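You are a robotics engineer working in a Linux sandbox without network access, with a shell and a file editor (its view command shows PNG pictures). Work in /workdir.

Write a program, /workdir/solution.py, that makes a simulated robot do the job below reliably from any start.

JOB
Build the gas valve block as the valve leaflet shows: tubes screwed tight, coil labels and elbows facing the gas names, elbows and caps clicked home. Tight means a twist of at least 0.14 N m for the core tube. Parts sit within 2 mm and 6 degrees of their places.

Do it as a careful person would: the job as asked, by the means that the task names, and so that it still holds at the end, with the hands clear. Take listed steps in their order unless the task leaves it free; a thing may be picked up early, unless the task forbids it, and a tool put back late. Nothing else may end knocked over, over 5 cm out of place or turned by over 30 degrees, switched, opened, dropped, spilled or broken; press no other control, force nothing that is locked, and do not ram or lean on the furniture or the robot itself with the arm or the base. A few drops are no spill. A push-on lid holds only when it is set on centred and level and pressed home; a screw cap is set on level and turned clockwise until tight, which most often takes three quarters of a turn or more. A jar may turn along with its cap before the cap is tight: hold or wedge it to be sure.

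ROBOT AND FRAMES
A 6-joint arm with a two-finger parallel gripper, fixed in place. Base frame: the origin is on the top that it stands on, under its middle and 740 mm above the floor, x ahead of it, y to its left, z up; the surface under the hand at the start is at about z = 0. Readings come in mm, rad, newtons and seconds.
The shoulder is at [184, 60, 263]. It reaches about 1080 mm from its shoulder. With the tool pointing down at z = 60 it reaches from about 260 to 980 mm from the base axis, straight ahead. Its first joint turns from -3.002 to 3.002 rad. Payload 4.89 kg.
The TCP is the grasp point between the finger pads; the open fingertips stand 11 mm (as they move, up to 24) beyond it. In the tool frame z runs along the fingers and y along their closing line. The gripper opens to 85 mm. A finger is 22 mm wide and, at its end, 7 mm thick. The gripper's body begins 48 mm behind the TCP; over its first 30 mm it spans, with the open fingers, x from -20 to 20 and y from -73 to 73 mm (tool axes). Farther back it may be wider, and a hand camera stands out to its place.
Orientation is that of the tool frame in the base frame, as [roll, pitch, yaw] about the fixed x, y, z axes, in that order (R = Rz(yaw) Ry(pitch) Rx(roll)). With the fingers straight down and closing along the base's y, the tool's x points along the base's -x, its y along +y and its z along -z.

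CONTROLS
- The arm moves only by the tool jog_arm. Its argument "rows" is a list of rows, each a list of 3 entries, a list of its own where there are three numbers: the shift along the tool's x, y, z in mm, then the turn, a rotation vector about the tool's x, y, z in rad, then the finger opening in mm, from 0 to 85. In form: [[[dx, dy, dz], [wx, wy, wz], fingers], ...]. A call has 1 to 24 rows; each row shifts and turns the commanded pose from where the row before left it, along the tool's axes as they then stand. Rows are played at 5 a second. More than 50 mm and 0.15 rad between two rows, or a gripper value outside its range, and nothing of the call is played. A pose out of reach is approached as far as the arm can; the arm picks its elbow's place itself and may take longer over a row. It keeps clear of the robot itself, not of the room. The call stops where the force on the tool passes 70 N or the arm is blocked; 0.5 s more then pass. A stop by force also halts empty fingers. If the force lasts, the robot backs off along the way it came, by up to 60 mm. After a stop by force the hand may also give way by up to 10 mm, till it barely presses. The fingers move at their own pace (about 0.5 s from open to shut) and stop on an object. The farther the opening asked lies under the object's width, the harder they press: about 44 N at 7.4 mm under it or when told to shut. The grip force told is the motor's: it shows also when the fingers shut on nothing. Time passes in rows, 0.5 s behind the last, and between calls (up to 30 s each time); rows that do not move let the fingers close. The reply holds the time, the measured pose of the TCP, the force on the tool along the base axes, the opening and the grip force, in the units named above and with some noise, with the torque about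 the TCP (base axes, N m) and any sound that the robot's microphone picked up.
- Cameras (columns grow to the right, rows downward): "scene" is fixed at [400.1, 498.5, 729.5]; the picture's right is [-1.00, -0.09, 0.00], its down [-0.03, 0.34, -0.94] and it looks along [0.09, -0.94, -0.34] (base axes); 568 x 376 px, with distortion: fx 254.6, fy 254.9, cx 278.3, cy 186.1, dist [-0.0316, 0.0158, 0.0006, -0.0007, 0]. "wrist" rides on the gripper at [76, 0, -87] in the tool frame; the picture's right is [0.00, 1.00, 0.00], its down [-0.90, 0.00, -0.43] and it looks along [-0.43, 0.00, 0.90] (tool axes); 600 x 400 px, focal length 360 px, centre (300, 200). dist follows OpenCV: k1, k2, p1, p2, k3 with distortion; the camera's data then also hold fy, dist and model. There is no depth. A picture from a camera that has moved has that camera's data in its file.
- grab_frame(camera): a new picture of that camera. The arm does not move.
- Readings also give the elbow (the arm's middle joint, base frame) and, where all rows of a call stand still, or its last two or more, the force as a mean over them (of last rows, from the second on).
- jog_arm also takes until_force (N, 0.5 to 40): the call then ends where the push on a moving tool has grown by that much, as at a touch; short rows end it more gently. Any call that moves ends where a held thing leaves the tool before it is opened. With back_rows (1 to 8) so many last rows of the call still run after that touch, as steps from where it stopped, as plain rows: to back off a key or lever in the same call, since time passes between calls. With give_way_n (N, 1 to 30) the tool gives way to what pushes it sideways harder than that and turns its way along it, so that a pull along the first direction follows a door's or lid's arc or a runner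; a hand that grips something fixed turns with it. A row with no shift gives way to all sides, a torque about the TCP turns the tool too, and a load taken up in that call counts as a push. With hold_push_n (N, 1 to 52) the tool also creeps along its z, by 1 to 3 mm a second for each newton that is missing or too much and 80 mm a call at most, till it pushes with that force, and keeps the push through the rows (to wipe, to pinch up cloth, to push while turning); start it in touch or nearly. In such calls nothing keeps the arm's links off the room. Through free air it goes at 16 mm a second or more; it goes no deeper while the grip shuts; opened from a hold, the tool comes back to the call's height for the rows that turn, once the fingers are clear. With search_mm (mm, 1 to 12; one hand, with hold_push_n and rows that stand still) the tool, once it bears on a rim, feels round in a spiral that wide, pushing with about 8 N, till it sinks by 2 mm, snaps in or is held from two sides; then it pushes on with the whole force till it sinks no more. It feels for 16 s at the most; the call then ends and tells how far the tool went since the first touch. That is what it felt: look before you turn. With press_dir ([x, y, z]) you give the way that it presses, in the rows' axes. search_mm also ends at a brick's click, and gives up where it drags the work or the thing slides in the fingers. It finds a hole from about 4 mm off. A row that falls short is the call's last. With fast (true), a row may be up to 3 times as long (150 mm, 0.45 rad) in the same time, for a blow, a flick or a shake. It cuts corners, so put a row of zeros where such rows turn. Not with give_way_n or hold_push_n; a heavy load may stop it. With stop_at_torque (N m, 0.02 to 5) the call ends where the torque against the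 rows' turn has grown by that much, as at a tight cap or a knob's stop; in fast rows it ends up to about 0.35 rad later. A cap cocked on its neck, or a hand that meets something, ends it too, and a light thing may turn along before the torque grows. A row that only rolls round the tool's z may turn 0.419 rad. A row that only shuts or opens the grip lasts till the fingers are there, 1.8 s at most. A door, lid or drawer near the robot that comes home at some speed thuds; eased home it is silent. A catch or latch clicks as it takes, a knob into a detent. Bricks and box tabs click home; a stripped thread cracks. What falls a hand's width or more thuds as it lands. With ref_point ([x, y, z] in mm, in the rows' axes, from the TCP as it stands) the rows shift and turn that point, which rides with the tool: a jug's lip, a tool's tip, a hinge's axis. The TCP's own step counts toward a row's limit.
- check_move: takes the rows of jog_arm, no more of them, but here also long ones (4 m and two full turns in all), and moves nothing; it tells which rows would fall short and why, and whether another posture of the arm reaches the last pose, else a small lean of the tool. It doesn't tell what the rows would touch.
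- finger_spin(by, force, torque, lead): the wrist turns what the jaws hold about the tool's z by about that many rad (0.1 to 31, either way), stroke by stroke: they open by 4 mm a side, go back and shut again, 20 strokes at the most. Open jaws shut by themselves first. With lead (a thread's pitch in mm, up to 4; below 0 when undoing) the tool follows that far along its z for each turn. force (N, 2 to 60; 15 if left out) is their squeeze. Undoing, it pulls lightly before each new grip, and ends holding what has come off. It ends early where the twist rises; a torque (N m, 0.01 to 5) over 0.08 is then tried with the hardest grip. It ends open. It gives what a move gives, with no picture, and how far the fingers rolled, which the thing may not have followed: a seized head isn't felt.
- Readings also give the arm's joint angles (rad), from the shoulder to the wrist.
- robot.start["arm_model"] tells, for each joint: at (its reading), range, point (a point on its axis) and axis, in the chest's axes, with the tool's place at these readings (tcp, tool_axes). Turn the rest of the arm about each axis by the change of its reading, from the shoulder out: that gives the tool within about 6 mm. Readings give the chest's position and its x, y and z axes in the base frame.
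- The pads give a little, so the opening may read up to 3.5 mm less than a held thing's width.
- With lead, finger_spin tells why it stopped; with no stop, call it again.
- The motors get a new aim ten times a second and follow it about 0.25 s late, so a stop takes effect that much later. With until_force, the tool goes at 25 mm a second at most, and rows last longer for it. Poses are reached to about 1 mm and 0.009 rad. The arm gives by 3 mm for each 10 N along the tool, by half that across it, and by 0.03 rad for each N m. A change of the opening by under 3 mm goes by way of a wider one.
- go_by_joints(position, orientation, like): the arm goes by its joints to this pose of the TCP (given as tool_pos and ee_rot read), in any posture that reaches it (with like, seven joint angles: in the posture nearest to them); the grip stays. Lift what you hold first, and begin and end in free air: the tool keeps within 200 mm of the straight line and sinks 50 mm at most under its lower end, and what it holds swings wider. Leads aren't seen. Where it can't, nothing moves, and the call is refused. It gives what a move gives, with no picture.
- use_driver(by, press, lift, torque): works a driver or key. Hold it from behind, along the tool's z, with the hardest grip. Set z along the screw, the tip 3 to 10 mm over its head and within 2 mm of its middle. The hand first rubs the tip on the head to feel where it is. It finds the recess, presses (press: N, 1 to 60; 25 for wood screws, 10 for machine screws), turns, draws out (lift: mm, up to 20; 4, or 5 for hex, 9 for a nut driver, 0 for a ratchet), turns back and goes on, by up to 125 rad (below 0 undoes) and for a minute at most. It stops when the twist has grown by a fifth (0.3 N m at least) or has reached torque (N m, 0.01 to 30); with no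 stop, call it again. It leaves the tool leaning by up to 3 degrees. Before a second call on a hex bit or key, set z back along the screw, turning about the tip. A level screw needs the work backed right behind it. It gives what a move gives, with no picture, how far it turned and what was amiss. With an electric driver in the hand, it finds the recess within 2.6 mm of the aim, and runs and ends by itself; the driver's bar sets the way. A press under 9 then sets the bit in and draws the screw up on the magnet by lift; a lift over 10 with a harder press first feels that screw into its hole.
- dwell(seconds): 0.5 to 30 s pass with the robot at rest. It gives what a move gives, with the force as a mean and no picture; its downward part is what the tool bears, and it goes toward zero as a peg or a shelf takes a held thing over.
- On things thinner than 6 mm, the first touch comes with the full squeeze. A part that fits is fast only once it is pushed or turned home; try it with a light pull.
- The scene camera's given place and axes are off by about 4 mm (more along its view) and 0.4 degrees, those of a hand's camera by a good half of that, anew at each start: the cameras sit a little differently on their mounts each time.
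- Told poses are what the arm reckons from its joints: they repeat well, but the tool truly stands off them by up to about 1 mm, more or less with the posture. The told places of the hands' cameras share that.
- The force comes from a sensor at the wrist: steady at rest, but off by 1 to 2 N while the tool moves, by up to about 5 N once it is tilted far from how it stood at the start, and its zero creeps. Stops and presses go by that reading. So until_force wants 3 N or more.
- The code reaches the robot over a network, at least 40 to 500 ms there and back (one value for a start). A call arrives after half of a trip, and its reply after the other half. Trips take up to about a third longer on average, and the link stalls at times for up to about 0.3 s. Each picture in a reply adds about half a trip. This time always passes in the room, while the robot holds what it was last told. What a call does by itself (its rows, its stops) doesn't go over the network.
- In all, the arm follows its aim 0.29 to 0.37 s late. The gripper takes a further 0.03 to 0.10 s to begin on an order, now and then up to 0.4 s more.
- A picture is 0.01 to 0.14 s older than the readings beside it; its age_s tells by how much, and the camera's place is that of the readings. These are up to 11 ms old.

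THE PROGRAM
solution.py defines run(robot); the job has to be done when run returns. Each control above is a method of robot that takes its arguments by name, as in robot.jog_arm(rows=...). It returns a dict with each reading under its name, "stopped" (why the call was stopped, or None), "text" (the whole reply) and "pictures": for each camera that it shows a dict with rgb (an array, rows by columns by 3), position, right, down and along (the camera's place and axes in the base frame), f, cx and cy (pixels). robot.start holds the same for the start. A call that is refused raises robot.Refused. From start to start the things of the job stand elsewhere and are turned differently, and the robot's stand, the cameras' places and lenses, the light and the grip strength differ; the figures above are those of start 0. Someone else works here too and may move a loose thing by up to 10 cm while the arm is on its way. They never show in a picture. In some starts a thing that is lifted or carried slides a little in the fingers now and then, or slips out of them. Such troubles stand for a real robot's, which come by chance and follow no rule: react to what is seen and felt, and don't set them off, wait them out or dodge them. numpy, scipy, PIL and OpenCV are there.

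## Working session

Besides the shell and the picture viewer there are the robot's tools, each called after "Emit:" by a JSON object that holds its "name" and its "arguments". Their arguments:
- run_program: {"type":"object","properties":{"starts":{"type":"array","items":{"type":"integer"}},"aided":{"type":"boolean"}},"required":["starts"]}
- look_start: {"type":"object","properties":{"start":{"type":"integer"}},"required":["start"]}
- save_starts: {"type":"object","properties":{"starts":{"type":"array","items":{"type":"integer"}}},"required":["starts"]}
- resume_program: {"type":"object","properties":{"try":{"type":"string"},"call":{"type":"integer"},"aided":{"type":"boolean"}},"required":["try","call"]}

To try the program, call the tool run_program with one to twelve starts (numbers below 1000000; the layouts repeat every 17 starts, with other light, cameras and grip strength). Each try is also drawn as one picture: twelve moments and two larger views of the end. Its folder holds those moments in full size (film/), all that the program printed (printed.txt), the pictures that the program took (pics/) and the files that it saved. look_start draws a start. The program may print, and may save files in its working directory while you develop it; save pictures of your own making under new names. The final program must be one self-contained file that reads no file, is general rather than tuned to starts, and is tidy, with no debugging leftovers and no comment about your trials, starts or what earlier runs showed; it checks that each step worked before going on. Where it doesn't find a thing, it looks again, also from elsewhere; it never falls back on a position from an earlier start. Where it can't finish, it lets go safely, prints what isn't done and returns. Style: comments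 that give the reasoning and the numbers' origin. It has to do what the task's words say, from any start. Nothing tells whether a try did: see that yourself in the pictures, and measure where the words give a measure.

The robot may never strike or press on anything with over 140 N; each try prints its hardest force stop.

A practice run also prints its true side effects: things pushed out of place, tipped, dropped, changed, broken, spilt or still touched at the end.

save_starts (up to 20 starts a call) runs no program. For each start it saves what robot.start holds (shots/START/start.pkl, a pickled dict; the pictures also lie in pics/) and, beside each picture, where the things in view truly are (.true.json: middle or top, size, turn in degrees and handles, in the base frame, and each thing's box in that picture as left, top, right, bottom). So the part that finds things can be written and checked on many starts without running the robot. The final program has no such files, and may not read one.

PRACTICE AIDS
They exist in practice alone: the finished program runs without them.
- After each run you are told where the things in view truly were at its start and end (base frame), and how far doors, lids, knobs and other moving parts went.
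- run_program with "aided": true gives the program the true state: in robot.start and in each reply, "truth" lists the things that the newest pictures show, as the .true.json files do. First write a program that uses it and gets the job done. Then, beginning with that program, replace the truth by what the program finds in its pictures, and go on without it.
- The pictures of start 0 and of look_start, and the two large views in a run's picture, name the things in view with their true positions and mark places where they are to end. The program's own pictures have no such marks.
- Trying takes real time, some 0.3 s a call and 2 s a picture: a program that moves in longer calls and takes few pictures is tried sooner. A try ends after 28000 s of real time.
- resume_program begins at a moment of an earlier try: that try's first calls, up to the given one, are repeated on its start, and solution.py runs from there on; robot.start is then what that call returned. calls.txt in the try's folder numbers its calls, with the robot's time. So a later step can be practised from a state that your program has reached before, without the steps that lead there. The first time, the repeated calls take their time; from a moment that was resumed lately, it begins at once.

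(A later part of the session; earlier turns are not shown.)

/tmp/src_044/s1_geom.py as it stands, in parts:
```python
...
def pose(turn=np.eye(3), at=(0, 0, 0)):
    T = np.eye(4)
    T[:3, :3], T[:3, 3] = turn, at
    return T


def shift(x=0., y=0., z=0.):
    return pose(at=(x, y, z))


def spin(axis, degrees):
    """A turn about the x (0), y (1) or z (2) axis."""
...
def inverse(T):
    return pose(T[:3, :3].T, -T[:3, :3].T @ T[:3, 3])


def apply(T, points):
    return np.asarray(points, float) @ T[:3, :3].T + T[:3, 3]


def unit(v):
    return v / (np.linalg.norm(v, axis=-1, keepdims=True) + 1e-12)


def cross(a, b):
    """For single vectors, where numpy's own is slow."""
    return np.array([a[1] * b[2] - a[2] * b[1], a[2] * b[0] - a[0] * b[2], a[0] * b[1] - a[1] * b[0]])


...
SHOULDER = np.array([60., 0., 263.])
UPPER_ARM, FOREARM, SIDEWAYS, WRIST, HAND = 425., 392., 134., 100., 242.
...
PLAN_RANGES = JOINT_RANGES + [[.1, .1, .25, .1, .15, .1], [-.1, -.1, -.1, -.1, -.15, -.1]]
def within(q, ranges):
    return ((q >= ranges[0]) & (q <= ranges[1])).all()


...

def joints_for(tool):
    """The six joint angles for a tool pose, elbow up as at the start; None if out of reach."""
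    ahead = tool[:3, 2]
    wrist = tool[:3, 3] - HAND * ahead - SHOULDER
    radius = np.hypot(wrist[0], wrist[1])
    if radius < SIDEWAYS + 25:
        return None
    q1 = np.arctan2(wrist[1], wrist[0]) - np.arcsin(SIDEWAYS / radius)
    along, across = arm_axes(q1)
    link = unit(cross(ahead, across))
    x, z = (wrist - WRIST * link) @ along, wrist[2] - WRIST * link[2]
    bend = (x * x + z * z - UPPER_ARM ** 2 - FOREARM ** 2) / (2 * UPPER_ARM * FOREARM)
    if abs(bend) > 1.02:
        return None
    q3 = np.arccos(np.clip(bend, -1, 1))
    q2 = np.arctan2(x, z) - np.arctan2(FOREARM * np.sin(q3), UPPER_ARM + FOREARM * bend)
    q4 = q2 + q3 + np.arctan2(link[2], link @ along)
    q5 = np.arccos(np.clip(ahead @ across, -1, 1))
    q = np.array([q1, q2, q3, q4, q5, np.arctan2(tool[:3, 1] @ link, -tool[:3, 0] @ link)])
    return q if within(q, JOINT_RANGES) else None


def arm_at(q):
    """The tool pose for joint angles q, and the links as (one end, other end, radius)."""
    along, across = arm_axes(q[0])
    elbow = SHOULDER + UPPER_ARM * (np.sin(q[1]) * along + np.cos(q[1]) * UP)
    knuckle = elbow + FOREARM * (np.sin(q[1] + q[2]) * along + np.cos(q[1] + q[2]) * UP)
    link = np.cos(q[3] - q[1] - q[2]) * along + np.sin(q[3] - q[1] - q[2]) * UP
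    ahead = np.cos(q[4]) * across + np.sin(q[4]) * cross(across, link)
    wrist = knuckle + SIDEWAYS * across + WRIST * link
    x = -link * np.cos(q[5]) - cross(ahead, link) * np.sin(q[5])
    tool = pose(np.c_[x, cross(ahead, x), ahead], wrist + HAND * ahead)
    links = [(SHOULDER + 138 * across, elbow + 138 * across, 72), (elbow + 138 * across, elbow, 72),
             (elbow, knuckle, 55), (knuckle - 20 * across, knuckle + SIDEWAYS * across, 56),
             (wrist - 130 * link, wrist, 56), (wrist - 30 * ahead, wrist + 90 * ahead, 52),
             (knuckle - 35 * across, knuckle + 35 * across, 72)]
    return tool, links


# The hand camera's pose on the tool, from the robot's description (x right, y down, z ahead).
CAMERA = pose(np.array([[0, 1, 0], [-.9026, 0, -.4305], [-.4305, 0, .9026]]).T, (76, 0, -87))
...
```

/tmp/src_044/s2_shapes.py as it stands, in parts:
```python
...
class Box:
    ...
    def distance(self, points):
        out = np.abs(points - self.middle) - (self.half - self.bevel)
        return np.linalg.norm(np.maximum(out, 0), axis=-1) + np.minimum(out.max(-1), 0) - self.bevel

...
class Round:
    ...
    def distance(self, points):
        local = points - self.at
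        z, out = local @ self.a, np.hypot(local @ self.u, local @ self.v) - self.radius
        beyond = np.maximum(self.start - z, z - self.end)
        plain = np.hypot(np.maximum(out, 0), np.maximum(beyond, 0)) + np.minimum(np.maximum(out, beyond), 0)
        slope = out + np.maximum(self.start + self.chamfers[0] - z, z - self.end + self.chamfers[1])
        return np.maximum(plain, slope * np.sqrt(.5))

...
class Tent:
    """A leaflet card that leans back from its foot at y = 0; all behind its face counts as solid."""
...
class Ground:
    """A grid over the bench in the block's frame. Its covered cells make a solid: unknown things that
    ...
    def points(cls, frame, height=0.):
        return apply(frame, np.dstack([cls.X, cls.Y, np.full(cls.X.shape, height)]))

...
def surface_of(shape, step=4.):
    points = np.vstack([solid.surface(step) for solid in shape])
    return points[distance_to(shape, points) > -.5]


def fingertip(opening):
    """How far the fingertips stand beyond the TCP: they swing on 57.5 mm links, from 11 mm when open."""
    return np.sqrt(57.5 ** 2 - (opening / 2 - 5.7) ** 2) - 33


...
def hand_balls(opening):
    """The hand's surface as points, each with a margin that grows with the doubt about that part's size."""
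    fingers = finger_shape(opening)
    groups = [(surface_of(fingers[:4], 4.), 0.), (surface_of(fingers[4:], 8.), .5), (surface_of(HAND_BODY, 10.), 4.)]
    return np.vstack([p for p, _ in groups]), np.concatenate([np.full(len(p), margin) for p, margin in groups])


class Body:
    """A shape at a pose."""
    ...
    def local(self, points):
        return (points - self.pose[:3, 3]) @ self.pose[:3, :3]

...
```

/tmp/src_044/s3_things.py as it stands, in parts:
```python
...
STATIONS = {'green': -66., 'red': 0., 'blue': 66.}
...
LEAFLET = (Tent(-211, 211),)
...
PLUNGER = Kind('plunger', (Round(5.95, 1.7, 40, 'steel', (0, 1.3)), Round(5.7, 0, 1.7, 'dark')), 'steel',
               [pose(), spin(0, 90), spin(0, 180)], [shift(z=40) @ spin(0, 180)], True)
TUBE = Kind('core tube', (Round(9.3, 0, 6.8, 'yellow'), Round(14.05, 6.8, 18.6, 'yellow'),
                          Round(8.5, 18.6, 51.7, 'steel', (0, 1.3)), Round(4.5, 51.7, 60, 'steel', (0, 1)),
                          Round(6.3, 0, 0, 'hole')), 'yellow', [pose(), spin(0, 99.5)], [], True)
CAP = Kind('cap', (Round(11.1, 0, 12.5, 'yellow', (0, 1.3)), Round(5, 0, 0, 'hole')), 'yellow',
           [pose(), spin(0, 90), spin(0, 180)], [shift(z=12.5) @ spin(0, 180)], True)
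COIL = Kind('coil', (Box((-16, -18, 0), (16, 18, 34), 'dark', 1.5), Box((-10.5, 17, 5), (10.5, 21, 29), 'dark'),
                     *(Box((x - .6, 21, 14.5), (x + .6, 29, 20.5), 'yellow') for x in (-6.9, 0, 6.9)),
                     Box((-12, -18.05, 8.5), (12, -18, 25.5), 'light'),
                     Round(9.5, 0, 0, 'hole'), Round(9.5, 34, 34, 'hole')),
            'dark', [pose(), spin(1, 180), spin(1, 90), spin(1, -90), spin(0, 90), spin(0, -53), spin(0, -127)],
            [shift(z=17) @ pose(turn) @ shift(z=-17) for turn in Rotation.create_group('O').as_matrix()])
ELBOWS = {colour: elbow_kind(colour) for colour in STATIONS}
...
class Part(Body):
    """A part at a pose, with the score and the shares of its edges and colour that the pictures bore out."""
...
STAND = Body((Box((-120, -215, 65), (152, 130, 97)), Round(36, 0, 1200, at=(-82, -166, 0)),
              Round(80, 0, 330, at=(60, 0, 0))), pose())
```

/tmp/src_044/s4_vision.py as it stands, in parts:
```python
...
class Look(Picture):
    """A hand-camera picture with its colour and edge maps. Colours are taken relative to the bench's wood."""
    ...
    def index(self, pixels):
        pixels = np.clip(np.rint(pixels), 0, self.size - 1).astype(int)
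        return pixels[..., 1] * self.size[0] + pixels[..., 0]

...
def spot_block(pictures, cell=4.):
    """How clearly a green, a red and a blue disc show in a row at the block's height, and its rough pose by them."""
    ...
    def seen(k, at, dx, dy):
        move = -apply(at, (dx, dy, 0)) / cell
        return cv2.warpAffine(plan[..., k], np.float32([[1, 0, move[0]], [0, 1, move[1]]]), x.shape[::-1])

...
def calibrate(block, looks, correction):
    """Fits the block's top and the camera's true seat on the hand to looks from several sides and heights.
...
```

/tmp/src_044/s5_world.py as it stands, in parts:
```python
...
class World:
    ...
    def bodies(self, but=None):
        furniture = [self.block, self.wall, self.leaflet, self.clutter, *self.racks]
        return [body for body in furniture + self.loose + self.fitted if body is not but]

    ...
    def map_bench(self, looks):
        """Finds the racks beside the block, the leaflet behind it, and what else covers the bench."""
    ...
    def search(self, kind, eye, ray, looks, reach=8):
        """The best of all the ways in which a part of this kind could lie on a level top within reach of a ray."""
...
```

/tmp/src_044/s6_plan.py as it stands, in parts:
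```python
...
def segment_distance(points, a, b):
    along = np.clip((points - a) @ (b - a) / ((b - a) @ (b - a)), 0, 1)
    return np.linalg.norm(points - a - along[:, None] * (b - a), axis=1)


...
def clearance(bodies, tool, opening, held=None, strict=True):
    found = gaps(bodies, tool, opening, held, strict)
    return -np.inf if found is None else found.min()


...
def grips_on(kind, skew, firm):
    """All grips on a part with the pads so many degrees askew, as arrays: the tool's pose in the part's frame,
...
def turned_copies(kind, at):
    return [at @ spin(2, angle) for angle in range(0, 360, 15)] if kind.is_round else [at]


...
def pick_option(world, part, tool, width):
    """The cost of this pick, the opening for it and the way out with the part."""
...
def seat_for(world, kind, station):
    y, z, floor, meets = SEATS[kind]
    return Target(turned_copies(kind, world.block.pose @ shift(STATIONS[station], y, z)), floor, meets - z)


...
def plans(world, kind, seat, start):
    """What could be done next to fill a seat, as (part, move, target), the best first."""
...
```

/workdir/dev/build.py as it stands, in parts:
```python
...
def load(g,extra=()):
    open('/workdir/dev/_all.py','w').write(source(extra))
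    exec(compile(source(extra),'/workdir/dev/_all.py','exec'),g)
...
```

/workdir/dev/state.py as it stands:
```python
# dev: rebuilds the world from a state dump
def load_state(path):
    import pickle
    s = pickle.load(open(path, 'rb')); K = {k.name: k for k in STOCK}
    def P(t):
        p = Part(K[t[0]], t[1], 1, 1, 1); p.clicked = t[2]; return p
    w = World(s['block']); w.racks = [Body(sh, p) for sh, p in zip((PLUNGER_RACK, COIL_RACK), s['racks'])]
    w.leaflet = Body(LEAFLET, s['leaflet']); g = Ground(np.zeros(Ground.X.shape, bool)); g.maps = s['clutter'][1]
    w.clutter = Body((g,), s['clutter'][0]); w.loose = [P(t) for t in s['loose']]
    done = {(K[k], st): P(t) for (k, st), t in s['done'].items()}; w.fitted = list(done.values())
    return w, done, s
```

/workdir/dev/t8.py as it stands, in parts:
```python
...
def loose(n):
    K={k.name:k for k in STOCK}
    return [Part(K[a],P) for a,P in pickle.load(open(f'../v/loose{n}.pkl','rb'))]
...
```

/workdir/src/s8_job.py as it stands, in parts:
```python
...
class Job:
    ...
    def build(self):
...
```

```bash
cd /workdir; cat src/s2_shapes.py; sed -n 205,240p src/s6_plan.py; cat dev/build.py dev/_all.py | head -40; cat runs/045_start254/pics/475_wrist.json; ls runs/045_start254/pics | grep png | head -30 | tr '\n' ' '
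```

```text
# ---------------------------------------------------------------------------------------------
# Solids. A shape is a tuple of them; it serves both to find a thing in pictures and to keep clear of it.
# ---------------------------------------------------------------------------------------------

class Box:
    WAYS = np.repeat(np.eye(3), 4, 0)
    CORNERS = np.array([np.roll([0., a, b], k) for k in range(3) for a in (-1, 1) for b in (-1, 1)])

    def __init__(self, low, high, colour='', bevel=0.):
        self.low, self.high = np.array(low, float), np.array(high, float)
        self.middle, self.half = (self.low + self.high) / 2, (self.high - self.low) / 2
        self.colour, self.bevel = colour, bevel

    def distance(self, points):
        out = np.abs(points - self.middle) - (self.half - self.bevel)
        return np.linalg.norm(np.maximum(out, 0), axis=-1) + np.minimum(out.max(-1), 0) - self.bevel

    def surface(self, step):
        grid = np.stack(np.meshgrid(*[np.linspace(-1, 1, 2 + int(2 * h / step)) for h in self.half]), -1)
        grid = grid.reshape(-1, 3)
        return self.middle + self.half * grid[np.abs(grid).max(1) == 1]

    def edges(self, eye, step):
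        """Points on the edges and the edges' directions."""
        cores = self.middle + self.CORNERS * (self.half - self.bevel)
        # A rounded edge shows its outline where one face is seen, and its crest where both are.
        out = unit(np.cross(self.WAYS, eye - cores))
        out *= np.sign((out * self.CORNERS).sum(1, keepdims=True))
        out = np.where((out * self.CORNERS).min(1, keepdims=True) < 0, unit(self.CORNERS), out)
        halves = self.WAYS @ self.half - 1.5 * self.bevel
        counts = (2 * halves / step + .3).astype(int)
        edge = np.repeat(np.arange(12), counts)
        along = ((np.arange(len(edge)) - (np.cumsum(counts) - counts)[edge] + .5) / counts[edge] * 2 - 1) * halves[edge]
        return (cores + self.bevel * out)[edge] + along[:, None] * self.WAYS[edge], self.WAYS[edge]


class Round:
    """A cylinder along the x (0), y (1) or z (2) axis, with chamfered ends."""

    def __init__(self, radius, start, end, colour='', chamfers=(0, 0), at=(0, 0, 0), axis=2):
        self.radius, self.start, self.end, self.colour, self.chamfers = radius, start, end, colour, chamfers
        self.at = np.array(at, float)
        self.a, self.u, self.v = np.roll(np.eye(3), -axis, 0)
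        self.low = self.at + start * self.a - radius * (self.u + self.v)
        self.high = self.at + end * self.a + radius * (self.u + self.v)
        self.rings = {(radius, start + chamfers[0]), (radius, end - chamfers[1]),
                      (radius - chamfers[0], start), (radius - chamfers[1], end)}

    def distance(self, points):
        local = points - self.at
        z, out = local @ self.a, np.hypot(local @ self.u, local @ self.v) - self.radius
        beyond = np.maximum(self.start - z, z - self.end)
        plain = np.hypot(np.maximum(out, 0), np.maximum(beyond, 0)) + np.minimum(np.maximum(out, beyond), 0)
        slope = out + np.maximum(self.start + self.chamfers[0] - z, z - self.end + self.chamfers[1])
        return np.maximum(plain, slope * np.sqrt(.5))

    def ring(self, radius, z, step):
        angles = np.linspace(0, 2 * np.pi, max(8, int(2 * np.pi * radius / step)), endpoint=False)[:, None]
        cos, sin = np.cos(angles), np.sin(angles)
        return self.at + z * self.a + radius * (cos * self.u + sin * self.v), cos * self.v - sin * self.u

    def surface(self, step):
        heights = np.linspace(self.start, self.end, 2 + int((self.end - self.start) / step))
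        rings = [(self.radius, z) for z in heights]
        rings += itertools.product(np.arange(self.radius - step, 0, -step), (self.start, self.end))
        return np.vstack([self.ring(radius, z, step)[0] for radius, z in rings])

    def edges(self, eye, step):
        """Points on the rims and on the outline as seen from eye, and the edges' directions."""
        points, ways = map(list, zip(*[self.ring(radius, z, step) for radius, z in sorted(self.rings)]))
        x, y = (eye - self.at) @ self.u, (eye - self.at) @ self.v
        start, length = self.start + self.chamfers[0], self.end - self.start - sum(self.chamfers)
        if np.hypot(x, y) > self.radius and length > 1:
            count = max(1, int(length / step))
            line = self.at + np.outer(start + length * (np.arange(count) + .5) / count, self.a)
            for angle in np.arctan2(y, x) + np.array([-1, 1]) * np.arccos(self.radius / np.hypot(x, y)):
                points.append(line + self.radius * (np.cos(angle) * self.u + np.sin(angle) * self.v))
                ways.append(np.tile(self.a, (count, 1)))
        return np.vstack(points), np.vstack(ways)


class Tent:
    """A leaflet card that leans back from its foot at y = 0; all behind its face counts as solid."""
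    LEAN = 27.

    def __init__(self, left, right):
        self.low, self.high = np.array([left, 0., 0.]), np.array([right, 200., 267.])
        self.box = Box(self.low, self.high)

    def distance(self, points):
        return np.maximum(self.box.distance(points), points @ -spin(0, -self.LEAN)[:3, 1])


class Ground:
    """A grid over the bench in the block's frame. Its covered cells make a solid: unknown things that
    count as 90 mm tall, and as tall as the leaflet along the back of the bench."""
    CELL = 2.
    X, Y = np.meshgrid(np.arange(-700, 760, CELL), np.arange(-420, 400, CELL))
    low, high = np.array([-700., -420., 0.]), np.array([760., 400., 270.])

    def __init__(self, covered):
        self.maps = [(self.CELL * (ndimage.distance_transform_edt(~cells) - 1), height)
                     for cells, height in ((covered, 90), (covered & (self.Y > 150), 270)) if cells.any()]

    @classmethod
    def points(cls, frame, height=0.):
        return apply(frame, np.dstack([cls.X, cls.Y, np.full(cls.X.shape, height)]))

    def distance(self, points):
        cells = np.rint((points[..., :2] - self.low[:2]) / self.CELL).astype(int)
        i, j = cells[..., 1].clip(0, self.X.shape[0] - 1), cells[..., 0].clip(0, self.X.shape[1] - 1)
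        return np.min([np.maximum(flat[i, j], points[..., 2] - height) for flat, height in self.maps]
                      + [np.full(i.shape, 999.)], 0)


def distance_to(shape, points):
    return np.min([solid.distance(points) for solid in shape], 0)


@lru_cache(None)
def surface_of(shape, step=4.):
    points = np.vstack([solid.surface(step) for solid in shape])
    return points[distance_to(shape, points) > -.5]


def fingertip(opening):
    """How far the fingertips stand beyond the TCP: they swing on 57.5 mm links, from 11 mm when open."""
    return np.sqrt(57.5 ** 2 - (opening / 2 - 5.7) ** 2) - 33


PAD_HALF = 11.  # half a finger's width
HAND_BODY = (Box((-20, -45, -105), (20, 45, -48)), Round(40, -150, -78), Box((-56, -20, -128), (-30, 20, -88)),
             Box((54, -22, -112), (98, 22, -65)), Box((30, -10, -135), (80, 10, -95)))


@lru_cache(None)
def finger_shape(opening):
    """Pads, finger backs and links, as measured in pictures of the gripper; the pads come first."""
    y, tip = opening / 2, fingertip(opening)
    # Half the width, how far out, and from where to where along the tool.
    boxes = ((PAD_HALF, y + 7.5, tip - 38, tip), (9, y + 15, tip - 40, tip - 10), (9, y + 21, tip - 45, tip - 24),
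             (9, y + 27, tip - 50, tip - 35), (20, y + 15, -50, tip - 37), (14.5, y + 32, -50, tip - 44),
             (14.5, 44 + .7 * y, -50, tip - 53), (14.5, 56 + .4 * y, -105, -48))
    return tuple(Box((-half, min(side * y, side * out), back), (half, max(side * y, side * out), front))
                 for half, out, back, front in boxes for side in (-1, 1))


@lru_cache(None)
def hand_balls(opening):
    """The hand's surface as points, each with a margin that grows with the doubt about that part's size."""
    fingers = finger_shape(opening)
    groups = [(surface_of(fingers[:4], 4.), 0.), (surface_of(fingers[4:], 8.), .5), (surface_of(HAND_BODY, 10.), 4.)]
    return np.vstack([p for p, _ in groups]), np.concatenate([np.full(len(p), margin) for p, margin in groups])


class Body:
    """A shape at a pose."""

    def __init__(self, shape, at):
        self.shape, self.pose = shape, at
        low, high = np.min([s.low for s in shape], 0), np.max([s.high for s in shape], 0)
        self.hull = Box(low, high)

    def local(self, points):
        return (points - self.pose[:3, 3]) @ self.pose[:3, :3]

    def distance(self, points):
        return distance_to(self.shape, self.local(points))

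    def holds(self, points):
        """Which of the points lie inside."""
        local = self.local(points)
        inside = (np.abs(local - self.hull.middle) < self.hull.half).all(-1)
        if inside.any():
            inside[inside] = distance_to(self.shape, local[inside]) < -.12
        return inside

    def gap(self, points, radii, enough):
        """The least distance to balls of these radii, or enough if it is more."""
        local = self.local(points)
        near = (np.abs(local - self.hull.middle) - self.hull.half).max(1) - radii < enough
        return min(enough, (distance_to(self.shape, local[near]) - radii[near]).min()) if near.any() else enough
            continue
        axes = frame @ spin(1, angle)
        bearing, skin = bearing @ spin(1, angle)[:3, :3], apply(inverse(axes), surface_of(kind.shape, 2.))
        wider, middle = skin[np.abs(skin[:, 1]) > width / 2 + .4], skin.mean(0)
        # With a skew one finger reaches deeper than the other; the depth here is that of the shorter reach.
        lead = slope * width / 2
        for x in np.arange(-40, 41, 2.):
            inside, blocking = bearing[np.abs(bearing[:, 0] - x) < 10], wider[np.abs(wider[:, 0] - x) < PAD_HALF + 2]
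            for depth in np.arange(inside[:, 2].min() + 3, inside[:, 2].max() + 6, 1.5) if len(inside) else ():
                pinched = inside[(inside[:, 2] < depth - .5) & (inside[:, 2] > depth - 34)]
                # Only friction keeps the part from turning between the pads, so the spread of the points counts.
                spread = np.sqrt(pinched.var(0).sum()) if len(pinched) else 0
                if spread < (2 if firm else 1) or (blocking[:, 2] < depth + 2 * lead + 2).any():
                    continue
                centre, overlap = pinched.mean(0), depth - pinched[:, 2].min()
                off_centre = .15 * abs(centre[0] - x) + .03 * np.linalg.norm(centre - middle)
                cost = extra + 10 / spread + (5 / overlap) ** 2 + off_centre
                for flip in (0, 1) if axial or not kind.is_round else (0,):
                    tips = axes @ shift(x, 0, depth + lead) @ spin(0, skew) @ spin(2, 180 * flip)
                    rows.append((tips @ shift(z=-fingertip(width)), width, cost, 2 * group + flip))
    tools, widths, costs, groups = map(np.array, zip(*rows))
    corners = np.stack([np.c_[np.full(len(rows), x), side * (widths / 2 + out), fingertip(widths), np.ones(len(rows))]
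                        for x in (-PAD_HALF, PAD_HALF) for side in (-1, 1) for out in (0, 12)], 1)
    return tools, widths, costs, groups, corners @ tools.transpose(0, 2, 1)


# Where a part is to go: the poses that would do, the level under the fingers, and how far above its place it
# first meets what it goes into.
Target = namedtuple('Target', 'poses floor entry')
# A way to take a part there: the tool at the pick, the part's pose in the tool's frame and its width, the opening
# before, the shifts of the way out, and the tool at the target.
Move = namedtuple('Move', 'cost pick held width opening way_out place')
HOVER = 60.  # mm back from a pick, where the part is in the middle of the picture
LET_GO = 8.  # mm that the fingers open to release


import sys,glob,os
def source(extra=()):
    return '\n\n'.join(open(f).read().rstrip('\n')+'\n' for f in sorted(glob.glob('/workdir/src/s*.py'))+list(extra))
def load(g,extra=()):
    open('/workdir/dev/_all.py','w').write(source(extra))
    exec(compile(source(extra),'/workdir/dev/_all.py','exec'),g)
if __name__=='__main__':
    open('/workdir/solution.py','w').write(source(sys.argv[1:]))
"""Builds the gas valve block as its leaflet shows.

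The leaflet's order is: plungers into the bores, dark end down; core tubes screwed tight over them; each elbow
clicked into the port of its colour, hose towards the gas names; coils over the tubes, labels the same way; caps
clicked onto the studs.

The block is spotted by its three coloured ports and measured from close by, which also calibrates the hand camera.
A survey of the bench then finds racks, leaflet and parts by fitting their shapes to edges and colours. For each
part the program plans one grip that suits both the pick and the seat, regripping where there is none. It sights
the part before the pick, in the fingers and in its seat, and inspects the block after each of the leaflet's steps.
It listens for each click. Whatever has been moved or has slipped out is searched for and taken up again.

Lengths are in mm; angles are in degrees unless they belong to joints, rotation vectors or the robot's controls.
"""
import itertools
from collections import namedtuple
from contextlib import suppress
from copy import copy
from functools import lru_cache

import cv2
import numpy as np
from scipy import ndimage
from scipy.spatial.transform import Rotation

# ---------------------------------------------------------------------------------------------
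# Poses (4 x 4 matrices, mm) and the arm's kinematics
# ---------------------------------------------------------------------------------------------

UP = np.array([0., 0., 1.])


{"position": [3.7, -342.4, 282.0], "right": [0.8526, 0.308, -0.4223], "down": [0.3397, -0.9406, -0.0003], "along": [-0.3972, -0.1432, -0.9065], "f": 360.4, "cx": 300.0, "cy": 200.0, "age_s": 0.05}000_scene.png 000_wrist.png 002_scene.png 007_wrist.png 012_wrist.png 017_wrist.png 022_wrist.png 026_wrist.png 031_wrist.png 036_wrist.png 041_wrist.png 047_wrist.png 052_wrist.png 058_wrist.png 062_wrist.png 067_wrist.png 072_wrist.png 077_wrist.png 081_wrist.png 086_wrist.png 095_wrist.png 103_wrist.png 107_wrist.png 116_wrist.png 125_wrist.png 129_wrist.png 139_wrist.png 145_wrist.png 150_wrist.png 154_wrist.png 
```

```bash
cd /workdir/dev; export OMP_NUM_THREADS=1; cat > t46.py <<'E'
import build,json,glob,pickle,time
build.load(globals(),['state.py'])
from PIL import Image
def look(f,wood=None,corr=np.zeros(6),w=85):
    j=json.load(open(f[:-4]+'.json')); j['rgb']=np.array(Image.open(f).convert('RGB'))
    cam=pose(np.c_[j['right'],j['down'],j['along']],j['position'])
    return Look(j,cam@inverse(CAMERA),w,wood,corr)
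fs=sorted(glob.glob('../runs/045_start254/pics/*_wrist.png'))[1:18]
looks=[look(f) for f in fs[:5]]
block,corr,share=calibrate(spot_block(looks[:2])[1],looks,np.zeros(6))
wood=np.median([l.wood for l in looks],0)
ov=[look(f,wood,corr) for f in fs[5:]]
block,corr,_=calibrate(block,looks+ov,corr)
w=World(block); w.map_bench(ov)
print(block.round(2),share)
pickle.dump(dict(block=w.block.pose, racks=[r.pose for r in w.racks], leaflet=w.leaflet.pose, clutter=(w.clutter.pose, [(np.float32(m), h) for m, h in w.clutter.shape[0].maps]),loose=[],done={},wood=wood,correction=corr,opening=85),open('/tmp/w254.pkl','wb'))
p=np.array([-96,-304,0.]); print(w.block.local(p), w.clutter.distance(p[None]))
im=np.zeros(Ground.X.shape+(3,),np.uint8)+200
pts=Ground.points(block,2.)
im[w.clutter.distance(pts)<=0]=(255,0,0)
for b in (w.block,*w.racks,w.leaflet): im[b.distance(pts)<=0]=(80,80,80)
im[STAND.distance(Ground.points(block,80.))<=0]=(0,0,255)
for q in ([-96,-304,0.],[-128,-380,0]):
    l=w.block.local(np.array(q,float)); cv2.circle(im,(int((l[0]+700)/2),int((l[1]+420)/2)),5,(255,255,0),-1)
Image.fromarray(im[::-1]).resize((1460,820)).save('../v/w254.png')
E
time python t46.py; ls -d ../runs/*/st | wc -l; ls -d ../runs/04[23]*/st; ls ../runs/043*/st | head -12
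```

```text
[[-7.1000e-01 -7.1000e-01  0.0000e+00  2.2116e+02]
 [ 7.1000e-01 -7.1000e-01  0.0000e+00 -5.5795e+02]
 [ 0.0000e+00  0.0000e+00  1.0000e+00 -9.0000e-02]
 [ 0.0000e+00  0.0000e+00  0.0000e+00  1.0000e+00]] 0.9264809775891244
[4.03854355e+02 4.45803410e+01 9.36021850e-02] [84.]
44
../runs/042_start147/st
../runs/042_start174/st
../runs/042_start205/st
../runs/042_start216/st
../runs/042_start221/st
../runs/042_start232/st
../runs/042_start234/st
../runs/042_start235/st
../runs/043_start236/st
../runs/043_start237/st
../runs/043_start238/st
../runs/043_start239/st
../runs/043_start240/st
../runs/043_start241/st
../runs/043_start242/st
../runs/043_start236/st:
0070_plunger_green.pkl
0133_tube_green.pkl
0276_elbow_green.pkl
0452_coil_green.pkl
0617_cap_green.pkl
0746_elbow_green.pkl
0762_cap_green.pkl

../runs/043_start237/st:
0067_plunger_green.pkl
0130_tube_green.pkl
real	0m6.402s
user	0m6.600s
sys	0m0.500s
```

View /workdir/v/w254.png

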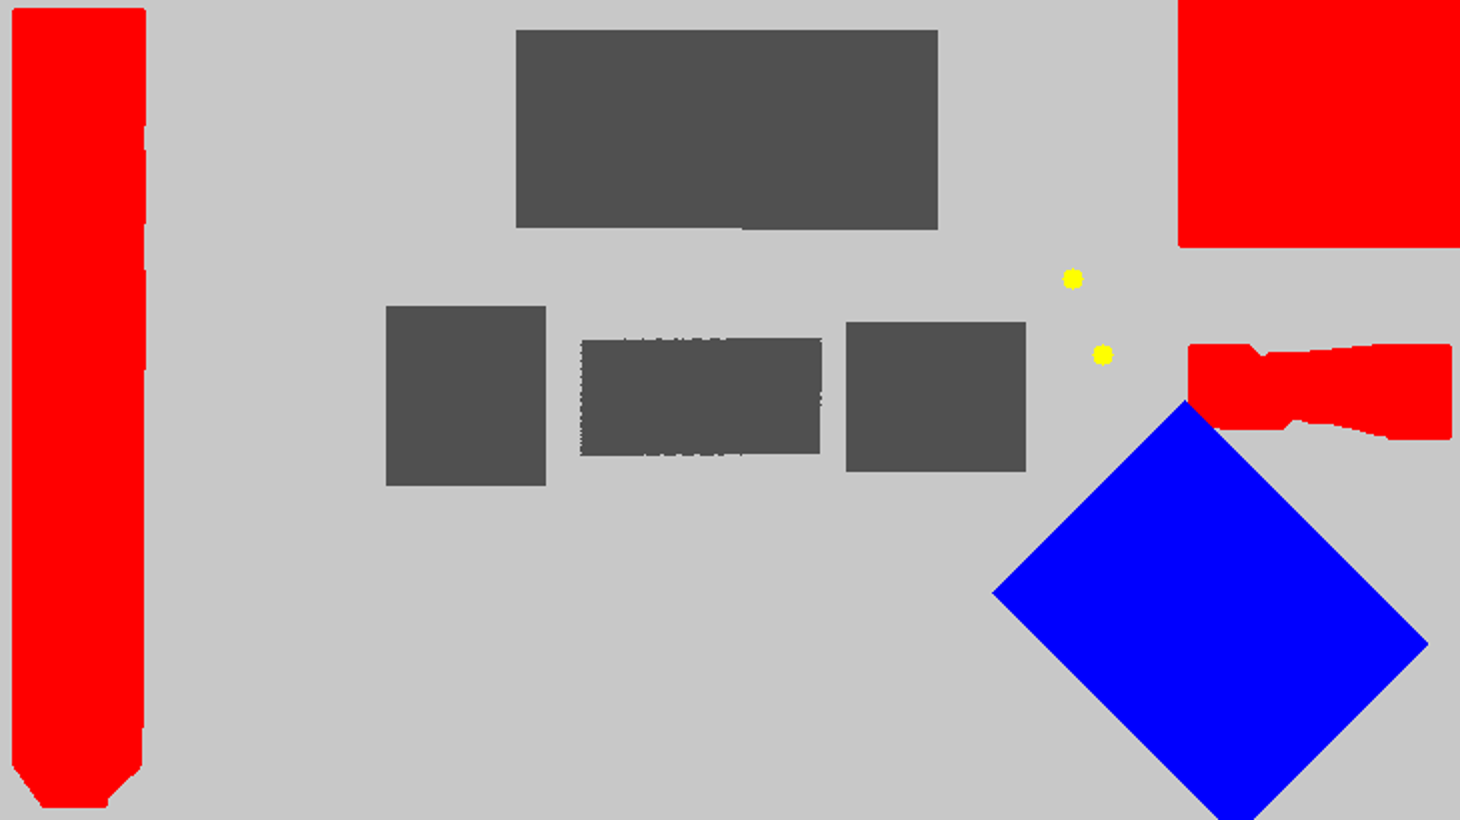

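```bash
cd /workdir/dev; export OMP_NUM_THREADS=1; cat > t47.py <<'E'
import build,json,glob,pickle,time
build.load(globals(),['state.py'])
np.set_printoptions(precision=1,suppress=True,linewidth=200)
w,done,s=load_state('/tmp/w254.pkl')
p=np.array([-96,-304,0.])
part=Part(CAP,shift(*p)); w.loose.append(part)
start=arm_at(np.array([-1.5,.2,1.8,1.9,1.57,0]))[0]
t=time.time(); print(next(plans(w,CAP,seat_for(w,CAP,'blue'),start),None) is not None,time.time()-t)
def own(tool,op=38):
    q=joints_for(tool)
    if q is None: return None
    links=arm_at(q)[1]
    arm = np.vstack([a + np.outer(np.arange(8) / 7, b - a) for a, b, _ in links]); radii = np.repeat([r for _, _, r in links], 8)
    hand=apply(tool,hand_balls(op)[0])[::5]
    plate, mast, column = STAND.shape
    wrist, upper_arm, forearm = arm[24:48], links[0][:2], links[2][:2]
    m=(mast.distance(arm) - radii)
    return q,np.array([m.min() - 3, m.argmin()//8, plate.distance(wrist).min() - 76,
               column.distance(wrist).min() - 72, column.distance(hand).min() - 36,
               segment_distance(wrist, *upper_arm).min() - 128, segment_distance(hand, *upper_arm).min() - 95,
               segment_distance(hand, *forearm).min() - 62])
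for lean in (0,15,30,45,55,60,65,70,75):
    best=[]
    for az in range(0,360,15):
      for roll in (0,180):
        tool=shift(*p+(0,0,6))@spin(2,az)@spin(1,180+lean)@spin(2,roll)@shift(z=-fingertip(22)+3)
        o=own(tool)
        if o is None: continue
        g=o[1].copy(); g[1]=99
        best.append((g.min(),az,roll,o[0],o[1],within(o[0],PLAN_RANGES),clearance(w.bodies(part),tool,38),clearance(w.bodies(part),tool@shift(z=-60),38)))
    best.sort(key=lambda b:-b[0])
    for b in best[:4]: print(lean,*[round(x,1) if isinstance(x,float) else x for x in b])
E
python t47.py
```

```text
False 25.70486307144165
0 -108.9 45 0 [-2.4  0.4  2.6  3.   1.6  3. ] [-108.9    6.    45.2   62.3  166.3   40.7  186.9   95. ] False -inf -inf
0 -108.9 45 180 [-2.4  0.4  2.6  3.   1.6 -0.1] [-108.9    6.    45.2   62.3  125.8   40.7  153.5   99.6] True -inf -inf
0 -108.9 60 0 [-2.4  0.4  2.6  3.   1.6  2.8] [-108.9    6.    45.2   62.3  169.3   40.7  187.7   96.6] True -inf -inf
0 -108.9 60 180 [-2.4  0.4  2.6  3.   1.6 -0.4] [-108.9    6.    45.2   62.3  127.3   40.7  156.8   88.7] True -inf -inf
15 -52.9 195 0 [-2.5  0.4  2.5  2.6  1.5  0.3] [-52.9   1.   51.8 118.  167.7  86.1 169.8 103.1] True -inf -inf
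15 -52.9 195 180 [-2.5  0.4  2.5  2.6  1.5 -2.8] [-52.9   1.   51.8 118.  184.7  86.1 203.2 105.1] True -inf -inf
15 -53.9 210 0 [-2.5  0.4  2.4  2.6  1.5  0.1] [-53.9   1.   59.9 128.9 159.6  94.8 176.3 101.8] True -inf -inf
15 -53.9 210 180 [-2.5  0.4  2.4  2.6  1.5 -3. ] [-53.9   1.   59.9 128.9 193.2  94.8 212.9  98.5] False -inf -inf
30 -64.6 315 0 [-2.1  0.5  2.4  2.8  2.1 -1.2] [-64.6   1.   78.7 128.4 176.3  95.4 241.7  29. ] True -inf -inf
30 -64.6 315 180 [-2.1  0.5  2.4  2.8  2.1  1.9] [-64.6   1.   78.7 128.4 180.7  95.4 239.4  52. ] True -inf -inf
30 -70.0 300 0 [-2.1  0.5  2.4  2.6  2.  -1. ] [-70.    1.   93.7 157.9 187.6 116.8 250.4  30.2] True -inf -inf
30 -70.0 300 180 [-2.1  0.5  2.4  2.6  2.   2.2] [-70.    1.   93.7 157.9 193.4 116.8 251.7  56. ] True -inf -inf
45 -25.5 330 0 [-1.9  0.6  2.4  2.9  2.3 -1.3] [-25.5   6.   44.5 123.6 168.2  96.6 246.1   6.3] True -inf -inf
45 -25.5 330 180 [-1.9  0.6  2.4  2.9  2.3  1.8] [-25.5   6.   44.5 123.6 171.8  96.6 248.5  29.3] True -inf -inf
45 -30.3 315 0 [-1.9  0.6  2.3  2.5  2.3 -1. ] [-30.3   1.   78.3 170.6 182.1 127.3 262.5   0.6] True -inf -inf
45 -30.3 315 180 [-1.9  0.6  2.3  2.5  2.3  2.1] [-30.3   1.   78.3 170.6 186.6 127.3 264.5  30.8] True -inf -inf
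55 6.3 330 180 [-1.8  0.7  2.4  2.7  2.5  2. ] [  6.3   6.   40.7 145.1 173.5 114.5 261.7  14.4] True -28.8 0.7
55 -3.5 315 180 [-1.9  0.7  2.2  2.3  2.4  2.3] [ -3.5   1.   87.  200.9 190.1 149.2 279.4  21.1] True -inf 0.7
55 -12.4 315 0 [-1.9  0.7  2.2  2.3  2.4 -0.8] [ -3.5   1.   87.  200.9 185.6 149.2 266.2 -12.4] True -inf -inf
55 -12.6 330 0 [-1.8  0.7  2.4  2.7  2.5 -1.1] [  6.3   6.   40.7 145.1 170.6 114.5 256.6 -12.6] True -inf -inf
60 9.9 315 180 [-1.9  0.7  2.2  2.2  2.4  2.4] [  9.9   1.   94.  216.9 191.7 160.3 286.2  17.1] True -39.7 -9.7
60 8.1 330 180 [-1.8  0.7  2.3  2.6  2.5  2.1] [ 22.    6.   42.5 156.9 174.1 124.1 268.2   8.1] True -39.7 -9.7
60 -2.0 300 0 [-1.9  0.7  2.1  2.   2.3 -0.5] [ -2.    1.  129.4 266.  200.8 188.  271.6   6.5] True -inf 20.0
60 -2.0 300 180 [-1.9  0.7  2.1  2.   2.3  2.6] [ -2.    1.  129.4 266.  199.3 188.  296.8  24.1] True -inf -9.7
65 12.5 300 180 [-1.9  0.8  2.   1.8  2.3  2.7] [ 12.5   1.  139.3 283.9 199.9 198.1 299.   21.1] True -50.4 -25.0
65 12.4 315 180 [-1.8  0.8  2.1  2.1  2.5  2.5] [ 23.4   1.  102.6 233.4 193.1 171.6 291.9  12.4] True -50.4 -25.0
65 7.6 300 0 [-1.9  0.8  2.   1.8  2.3 -0.5] [ 12.5   1.  139.3 283.9 201.1 198.1 271.1   7.6] True -5.5 17.9
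65 3.6 285 0 [-2.   0.8  1.9  1.7  2.2 -0.3] [  3.6   1.  160.7 318.  204.9 214.5 265.1  27.9] True -4.7 -13.4
70 19.1 300 180 [-1.9  0.8  1.9  1.7  2.4  2.8] [ 27.    1.  149.9 299.2 200.5 207.5 299.8  19.1] True -60.6 -40.1
70 18.7 285 0 [-2.   0.9  1.8  1.6  2.2 -0.3] [ 18.7   1.  170.3 323.1 205.3 221.7 263.4  29.1] True -15.8 -31.6
70 18.7 285 180 [-2.   0.9  1.8  1.6  2.2  2.9] [ 18.7   1.  170.3 323.1 204.3 221.7 299.6  35. ] True -60.6 -40.1
70 11.7 270 0 [-2.1  0.9  1.8  1.5  2.  -0.2] [ 11.7   1.  175.8 340.2 210.7 228.9 256.3  48.4] True -66.7 -92.9
75 33.2 285 180 [-2.   0.9  1.8  1.4  2.2  2.9] [ 33.2   1.  175.  327.1 205.  227.6 298.2  35.1] True -70.3 -inf
75 31.1 285 0 [-2.   0.9  1.8  1.4  2.2 -0.2] [ 33.2   1.  175.  327.1 205.8 227.6 260.4  31.1] True -30.3 -49.0
75 26.3 270 0 [-2.1  0.9  1.7  1.4  2.1 -0.1] [ 26.3   1.  180.7 344.5 211.2 232.8 253.2  50.1] True -82.6 -112.0
75 26.3 270 180 [-2.1  0.9  1.7  1.4  2.1  3. ] [ 26.3   1.  180.7 344.5 210.3 232.8 295.   52.5] False -inf -inf
```

```bash
cd /workdir/dev; nproc; free -g | head -2; export OMP_NUM_THREADS=1; cat > t48.py <<'E'
import build,json,glob,pickle,time,sys,re
build.load(globals(),['state.py'])
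from multiprocessing import Pool
lay={}
for d in sorted(glob.glob('../runs/*/st')):
    f=sorted(glob.glob(d+'/*plunger_green.pkl'))
    if f: lay[int(re.search(r'start(\d+)',d)[1])%17]=f[0]
def scene(L,i,d):
    w,done,s=load_state(lay[L]); part=w.loose[i]
    order=[PLUNGER,TUBE,*ELBOWS.values(),COIL,CAP]
    k=order.index(part.kind)
    w.loose=[p for p in w.loose if order.index(p.kind)>k or p is part]
    for kind in order[:k]:
        for st in STATIONS:
            if kind in ELBOWS.values() and ELBOWS[st] is not kind: continue
            w.fitted.append(Part(kind,seat_for(w,kind,st).poses[0]))
    st=part.kind.name.split()[0] if part.kind in ELBOWS.values() else 'blue'
    part.pose=shift(d[0],d[1],0)@part.pose
    return w,part,seat_for(w,part.kind,st)
def one(a):
    L,i,d=a; w,part,seat=scene(L,i,d)
    skin=apply(part.pose,surface_of(part.shape))
    if skin[:,2].min()>2 or min(b.distance(skin).min() for b in w.bodies(part))<3 or STAND.distance(skin).min()<3: return None
    start=arm_at(np.array([joints_for(shift(*w.block.pose[:2,3],200)@spin(2,0)@spin(0,180))[0] if joints_for(shift(*w.block.pose[:2,3],200)@spin(0,180)) is not None else 0,.2,1.8,1.9,1.57,0]))[0]
    t=time.time(); p=next(plans(w,part.kind,seat,start),None)
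    return L,i,d,part.kind.name,part.middle,w.block.local(part.middle),p is not None,time.time()-t
if __name__=='__main__':
    print(sorted(lay)); r=np.random.default_rng(0); jobs=[]
    for L in lay:
        n=len(load_state(lay[L])[0].loose)
        for i in range(n):
            for k in range(int(sys.argv[1])):
                a=r.uniform(0,7); jobs.append((L,i,r.uniform(25,100)*np.array([np.cos(a),np.sin(a)])))
    with Pool(int(sys.argv[2])) as P: res=[x for x in P.imap_unordered(one,jobs) if x]
    pickle.dump(res,open('/tmp/mc48.pkl','wb'))
    bad=[x for x in res if not x[6]]; print(len(res),len(bad))
    for x in sorted(bad,key=lambda x:x[0]): print(x[0],x[1],x[3],x[4].round(),x[5].round(),'r',round(np.hypot(*(x[4]-SHOULDER)[:2])))
E
time timeout 400 python t48.py 2 $(nproc)
```

```text
2
               total        used        free      shared  buff/cache   available
Mem:               3           0           3           0           0           3
[0, 1, 2, 3, 4, 5, 6, 7, 8, 9, 10, 11, 12, 13, 14, 15, 16]
real	6m40.009s
user	0m0.475s
sys	0m0.093s
```

```bash
cd /workdir/dev; pkill -f t48.py; export OMP_NUM_THREADS=1; cat > t49.py <<'E'
exec(open('t48.py').read().split('def one')[0])
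def pickable(w,part):
    tools,widths,costs,groups,corners=grips_on(part.kind,0,False)
    poses=turned_copies(part.kind,part.pose); ups=np.array(poses)[:,2]
    lean=np.degrees(np.arccos(np.clip(-ups[:,:3]@tools[:,:3,2].T,-1,1)))
    room=np.where(lean<70,(corners@ups.T).min(1).T,0)
    v,k=np.nonzero(room>1.3); seen={}
    for i in np.argsort(costs[k]+(lean[v,k]/32)**2):
        key=(v[i],groups[k[i]]); seen[key]=seen.get(key,0)+1
        if seen[key]>3: continue
        tool=poses[v[i]]@tools[k[i]]
        if clearance(w.bodies(part),tool,widths[k[i]])>1 and pick_option(w,part,tool,widths[k[i]])[0]<np.inf: return True
    return False
def one(a):
    L,i,d=a; w,part,seat=scene(L,i,d)
    skin=apply(part.pose,surface_of(part.shape))
    if skin[:,2].min()>2 or min(b.distance(skin).min() for b in w.bodies(part))<3 or STAND.distance(skin).min()<3: return None
    return L,i,d,part.kind.name,part.middle,w.block.local(part.middle),pickable(w,part)
if __name__=='__main__':
    r=np.random.default_rng(0); jobs=[]
    for rep in range(int(sys.argv[1])):
      for L in lay:
        for i in range(len(load_state(lay[L])[0].loose)):
            a=r.uniform(0,7); jobs.append((L,i,r.uniform(25,100)*np.array([np.cos(a),np.sin(a)])))
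    res=[]; t=time.time()
    with Pool(2) as P:
        for x in P.imap_unordered(one,jobs):
            if x: res.append(x)
            if time.time()-t>float(sys.argv[2]): break
    pickle.dump(res,open('/tmp/mc49.pkl','wb'))
    bad=[x for x in res if not x[6]]; print(len(res),len(bad))
    for x in sorted(bad,key=lambda x:x[0]): print(x[0],x[1],x[3],x[4].round(),x[5].round(),'r',round(np.hypot(*(x[4]-SHOULDER)[:2])))
E
time timeout 120 python t49.py 8 70
```

```text
1303 70
0 2 coil [ 148. -118.   17.] [ 352. -170.   17.] r 147
0 2 coil [ 168. -121.   17.] [ 332. -168.   17.] r 162
1 3 green elbow [ 444. 1040.    8.] [-489.  154.    8.] r 1108
1 3 green elbow [483. 957.   8.] [-406.  193.    8.] r 1046
1 3 green elbow [ 364. 1005.    8.] [-454.   74.    8.] r 1050
1 3 green elbow [370. 945.   8.] [-394.   80.    8.] r 995
1 3 green elbow [420. 920.   8.] [-369.  130.    8.] r 988
1 12 plunger [359. 832.  20.] [-281.   70.   20.] r 884
1 3 green elbow [421. 913.   8.] [-362.  131.    8.] r 982
1 3 green elbow [ 399. 1018.    8.] [-468.  110.    8.] r 1073
2 1 coil [ 410. -472.   17.] [139. 235.  17.] r 588
2 9 cap [ 130. -126.    6.] [ 420. -110.    6.] r 144
2 9 cap [142. -78.   6.] [ 407. -159.    6.] r 113
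2 9 cap [ 121. -142.    6.] [428. -94.   6.] r 155
3 10 cap [ 242. -474.    6.] [308. 237.   6.] r 508
4 5 blue elbow [177. 745.  10.] [-194. -111.   10.] r 754
5 12 plunger [1089.  425.   20.] [-471.  182.   20.] r 1113
5 12 plunger [1034.  318.   20.] [-357.  219.   20.] r 1024
5 12 plunger [1057.  441.   20.] [-460.  149.   20.] r 1090
5 8 core tube [952. 224.  30.] [-232.  227.   30.] r 920
5 12 plunger [1071.  433.   20.] [-465.  164.   20.] r 1100
5 3 green elbow [833. 262.   8.] [-175.  116.    8.] r 816
5 12 plunger [1062.  344.   20.] [-395.  221.   20.] r 1060
6 4 red elbow [ 143. -164.    8.] [-237. -144.    8.] r 184
6 13 plunger [  79. -136.   20.] [-265. -208.   20.] r 138
6 4 red elbow [ 126. -234.    8.] [-167. -161.    8.] r 243
6 4 red elbow [ 124. -159.    8.] [-242. -163.    8.] r 171
6 14 plunger [  69. -189.   20.] [-211. -218.   20.] r 190
8 3 green elbow [ 938. -456.    8.] [-438.  169.    8.] r 989
8 5 blue elbow [ 545. -431.   10.] [-44. 143.  10.] r 648
8 3 green elbow [ 931. -494.    8.] [-431.  207.    8.] r 1001
10 14 plunger [460. 834.  20.] [-284.  172.   20.] r 925
10 7 core tube [513. 937.  30.] [-388.  225.   30.] r 1041
10 14 plunger [514. 822.  20.] [-272.  226.   20.] r 939
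10 14 plunger [545. 773.  20.] [-223.  257.   20.] r 912
10 7 core tube [521. 896.  30.] [-346.  233.   30.] r 1008
10 14 plunger [570. 770.  20.] [-220.  282.   20.] r 923
10 7 core tube [526. 912.  30.] [-362.  238.   30.] r 1024
10 14 plunger [526. 834.  20.] [-284.  238.   20.] r 955
11 5 blue elbow [428. 928.  10.] [-278.  191.   10.] r 999
11 5 blue elbow [ 374. 1002.   10.] [-351.  137.   10.] r 1050
11 4 red elbow [412. 884.   8.] [-234.  175.    8.] r 952
11 14 plunger [ 140. 1059.   20.] [-408.  -98.   20.] r 1062
11 4 red elbow [471. 987.   8.] [-337.  234.    8.] r 1070
11 5 blue elbow [430. 983.  10.] [-333.  192.   10.] r 1051
11 14 plunger [ 119. 1057.   20.] [-407. -119.   20.] r 1059
11 4 red elbow [415. 983.   8.] [-332.  177.    8.] r 1045
11 5 blue elbow [475. 971.  10.] [-320.  237.   10.] r 1056
11 5 blue elbow [407. 887.  10.] [-237.  169.   10.] r 953
11 4 red elbow [448. 935.   8.] [-285.  210.    8.] r 1013
11 5 blue elbow [445. 934.  10.] [-284.  207.   10.] r 1010
11 5 blue elbow [383. 873.  10.] [-222.  146.   10.] r 931
12 14 plunger [426. 892.  20.] [-293.  188.   20.] r 964
12 13 plunger [292. 743.  20.] [-144.   55.   20.] r 779
12 14 plunger [ 406. 1007.   20.] [-407.  169.   20.] r 1065
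12 14 plunger [431. 999.  20.] [-399.  193.   20.] r 1066
12 14 plunger [412. 967.  20.] [-368.  175.   20.] r 1029
13 5 blue elbow [ 876. -469.   10.] [-376.  180.   10.] r 941
14 4 red elbow [355. 563.   9.] [ 39. 118.   9.] r 636
15 8 core tube [ 187. 1072.   30.] [-473. -101.   30.] r 1080
16 4 red elbow [ 203. -960.    8.] [-274.  299.    8.] r 971
16 9 cap [-218. -364.    6.] [445. 176.   6.] r 458
16 9 cap [-228. -390.    6.] [434. 201.   6.] r 485
16 9 cap [-142. -297.    6.] [439.  74.   6.] r 359
16 4 red elbow [ 191. -919.    8.] [-236.  278.    8.] r 928
16 9 cap [-184. -345.    6.] [435. 138.   6.] r 422
16 1 coil [  35. -517.   17.] [158. 105.  17.] r 518
16 4 red elbow [ 324. -909.    8.] [-324.  177.    8.] r 947
16 4 red elbow [ 293. -930.    8.] [-316.  214.    8.] r 959
16 9 cap [-220. -350.    6.] [457. 167.   6.] r 448
real	0m52.709s
user	1m42.152s
sys	0m1.013s
```

```bash
cd /workdir/dev; export OMP_NUM_THREADS=1; python - <<'E'
import pickle,glob
f=sorted(glob.glob('../shots/*/start.pkl'))[0]
s=pickle.load(open(f,'rb')); print(f, s.keys())
import pprint; pprint.pprint(s['arm_model'],width=170,compact=True)
E
cat > t50.py <<'E'
exec(open('t49.py').read().split('def one')[0])
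SIDE=[1]
def arm_axes(q1):
    return np.array([np.cos(q1), np.sin(q1), 0.]), SIDE[0]*np.array([-np.sin(q1), np.cos(q1), 0.])
import inspect
src=open('../src/s1_geom.py').read()
a=src[src.index('def joints_for'):src.index("# The hand camera's pose")]
a=a.replace('- np.arcsin(SIDEWAYS','- SIDE[0]*np.arcsin(SIDEWAYS').replace('link = unit(cross(ahead, across))','link = SIDE[0]*unit(cross(ahead, across))').replace('np.sin(q[4]) * cross','SIDE[0]*np.sin(q[4]) * cross')
exec(a)
def one(x):
    w,part,seat=scene(*x[:3]); out=[]
    SIDE[0]=-1; out.append(pickable(w,part)); SIDE[0]=1
    for give in (16,30):
        b=copy(w); b.leaflet = Body((Tent(give - 211, 211 - give),), w.leaflet.pose @ shift(y=give)); out.append(pickable(b,part))
    b=copy(w); b.leaflet=Body(LEAFLET,shift(z=-2000)); out.append(pickable(b,part))
    return x,out,np.arctan2(*x[4][1::-1])
bad=[x for x in pickle.load(open('/tmp/mc49.pkl','rb')) if not x[6]]
with Pool(2) as P: res=P.map(one,bad)
print('flip, give16, give30, noleaf', np.sum([r[1] for r in res],0), 'flip and not give16', sum(r[1][0] and not r[1][1] for r in res))
for x,o,az in sorted(res,key=lambda r:r[0][0]): print(x[0],x[3],x[5][:2].round(),'r',round(np.hypot(*(x[4]-SHOULDER)[:2])),f'az {az:.1f}',np.int8(o))
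E
time timeout 250 python t50.py
```

```text
../shots/0/start.pkl dict_keys(['stopped', 'text', 't', 'tool_pos', 'ee_rot', 'force', 'torque', 'width', 'gripper_force', 'joint angles', 'elbow', 'chest position', 'chest axes', 'pictures', 'arm_model'])
{'at': [-1.12364, 0.13648, 0.0, 1.80484, 1.9415, 1.57027, -1.12329],
 'axis': [[0.0, 0.0, 1.0], [0.9017, 0.4324, 0.0], [0.0, 0.0, 0.0], [0.9017, 0.4324, 0.0], [-0.9017, -0.4324, 0.0], [-0.4324, 0.9017, -0.0001], [0.0005, 0.0001, -1.0]],
 'point': [[60.0, 0.0, 0.0], [184.4, 59.7, 0.0], [184.4, 59.7, 0.0], [91.3, -49.1, 421.1], [249.3, -378.6, 279.1], [363.8, -323.7, 279.1], [407.1, -413.8, 179.1]],
 'range': [[-2.96706, 2.96706], [-1.65806, 1.95477], [0.0, 0.0], [0.03491, 2.86234], [-1.15192, 4.76475], [-2.96706, 2.96706], [-3.05433, 3.05433]],
 'slides': [False, False, False, False, False, False, False],
 'tcp': [407.2, -413.8, 37.1],
 'tool_axes': [[-1.0, 0.0003, -0.0005], [0.0003, 1.0, 0.0001], [0.0005, 0.0001, -1.0]]}Traceback (most recent call last):
  File "/workdir/dev/t50.py", line 1, in <module>
    exec(open('t49.py').read().split('def one')[0])
    ~~~~^^^^^^^^^^^^^^^^^^^^^^^^^^^^^^^^^^^^^^^^^^^
  File "<string>", line 1
    exec(open('t48.py').read().split('
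                                     ^
SyntaxError: unterminated string literal (detected at line 1)

real	0m0.028s
user	0m0.021s
sys	0m0.008s
```

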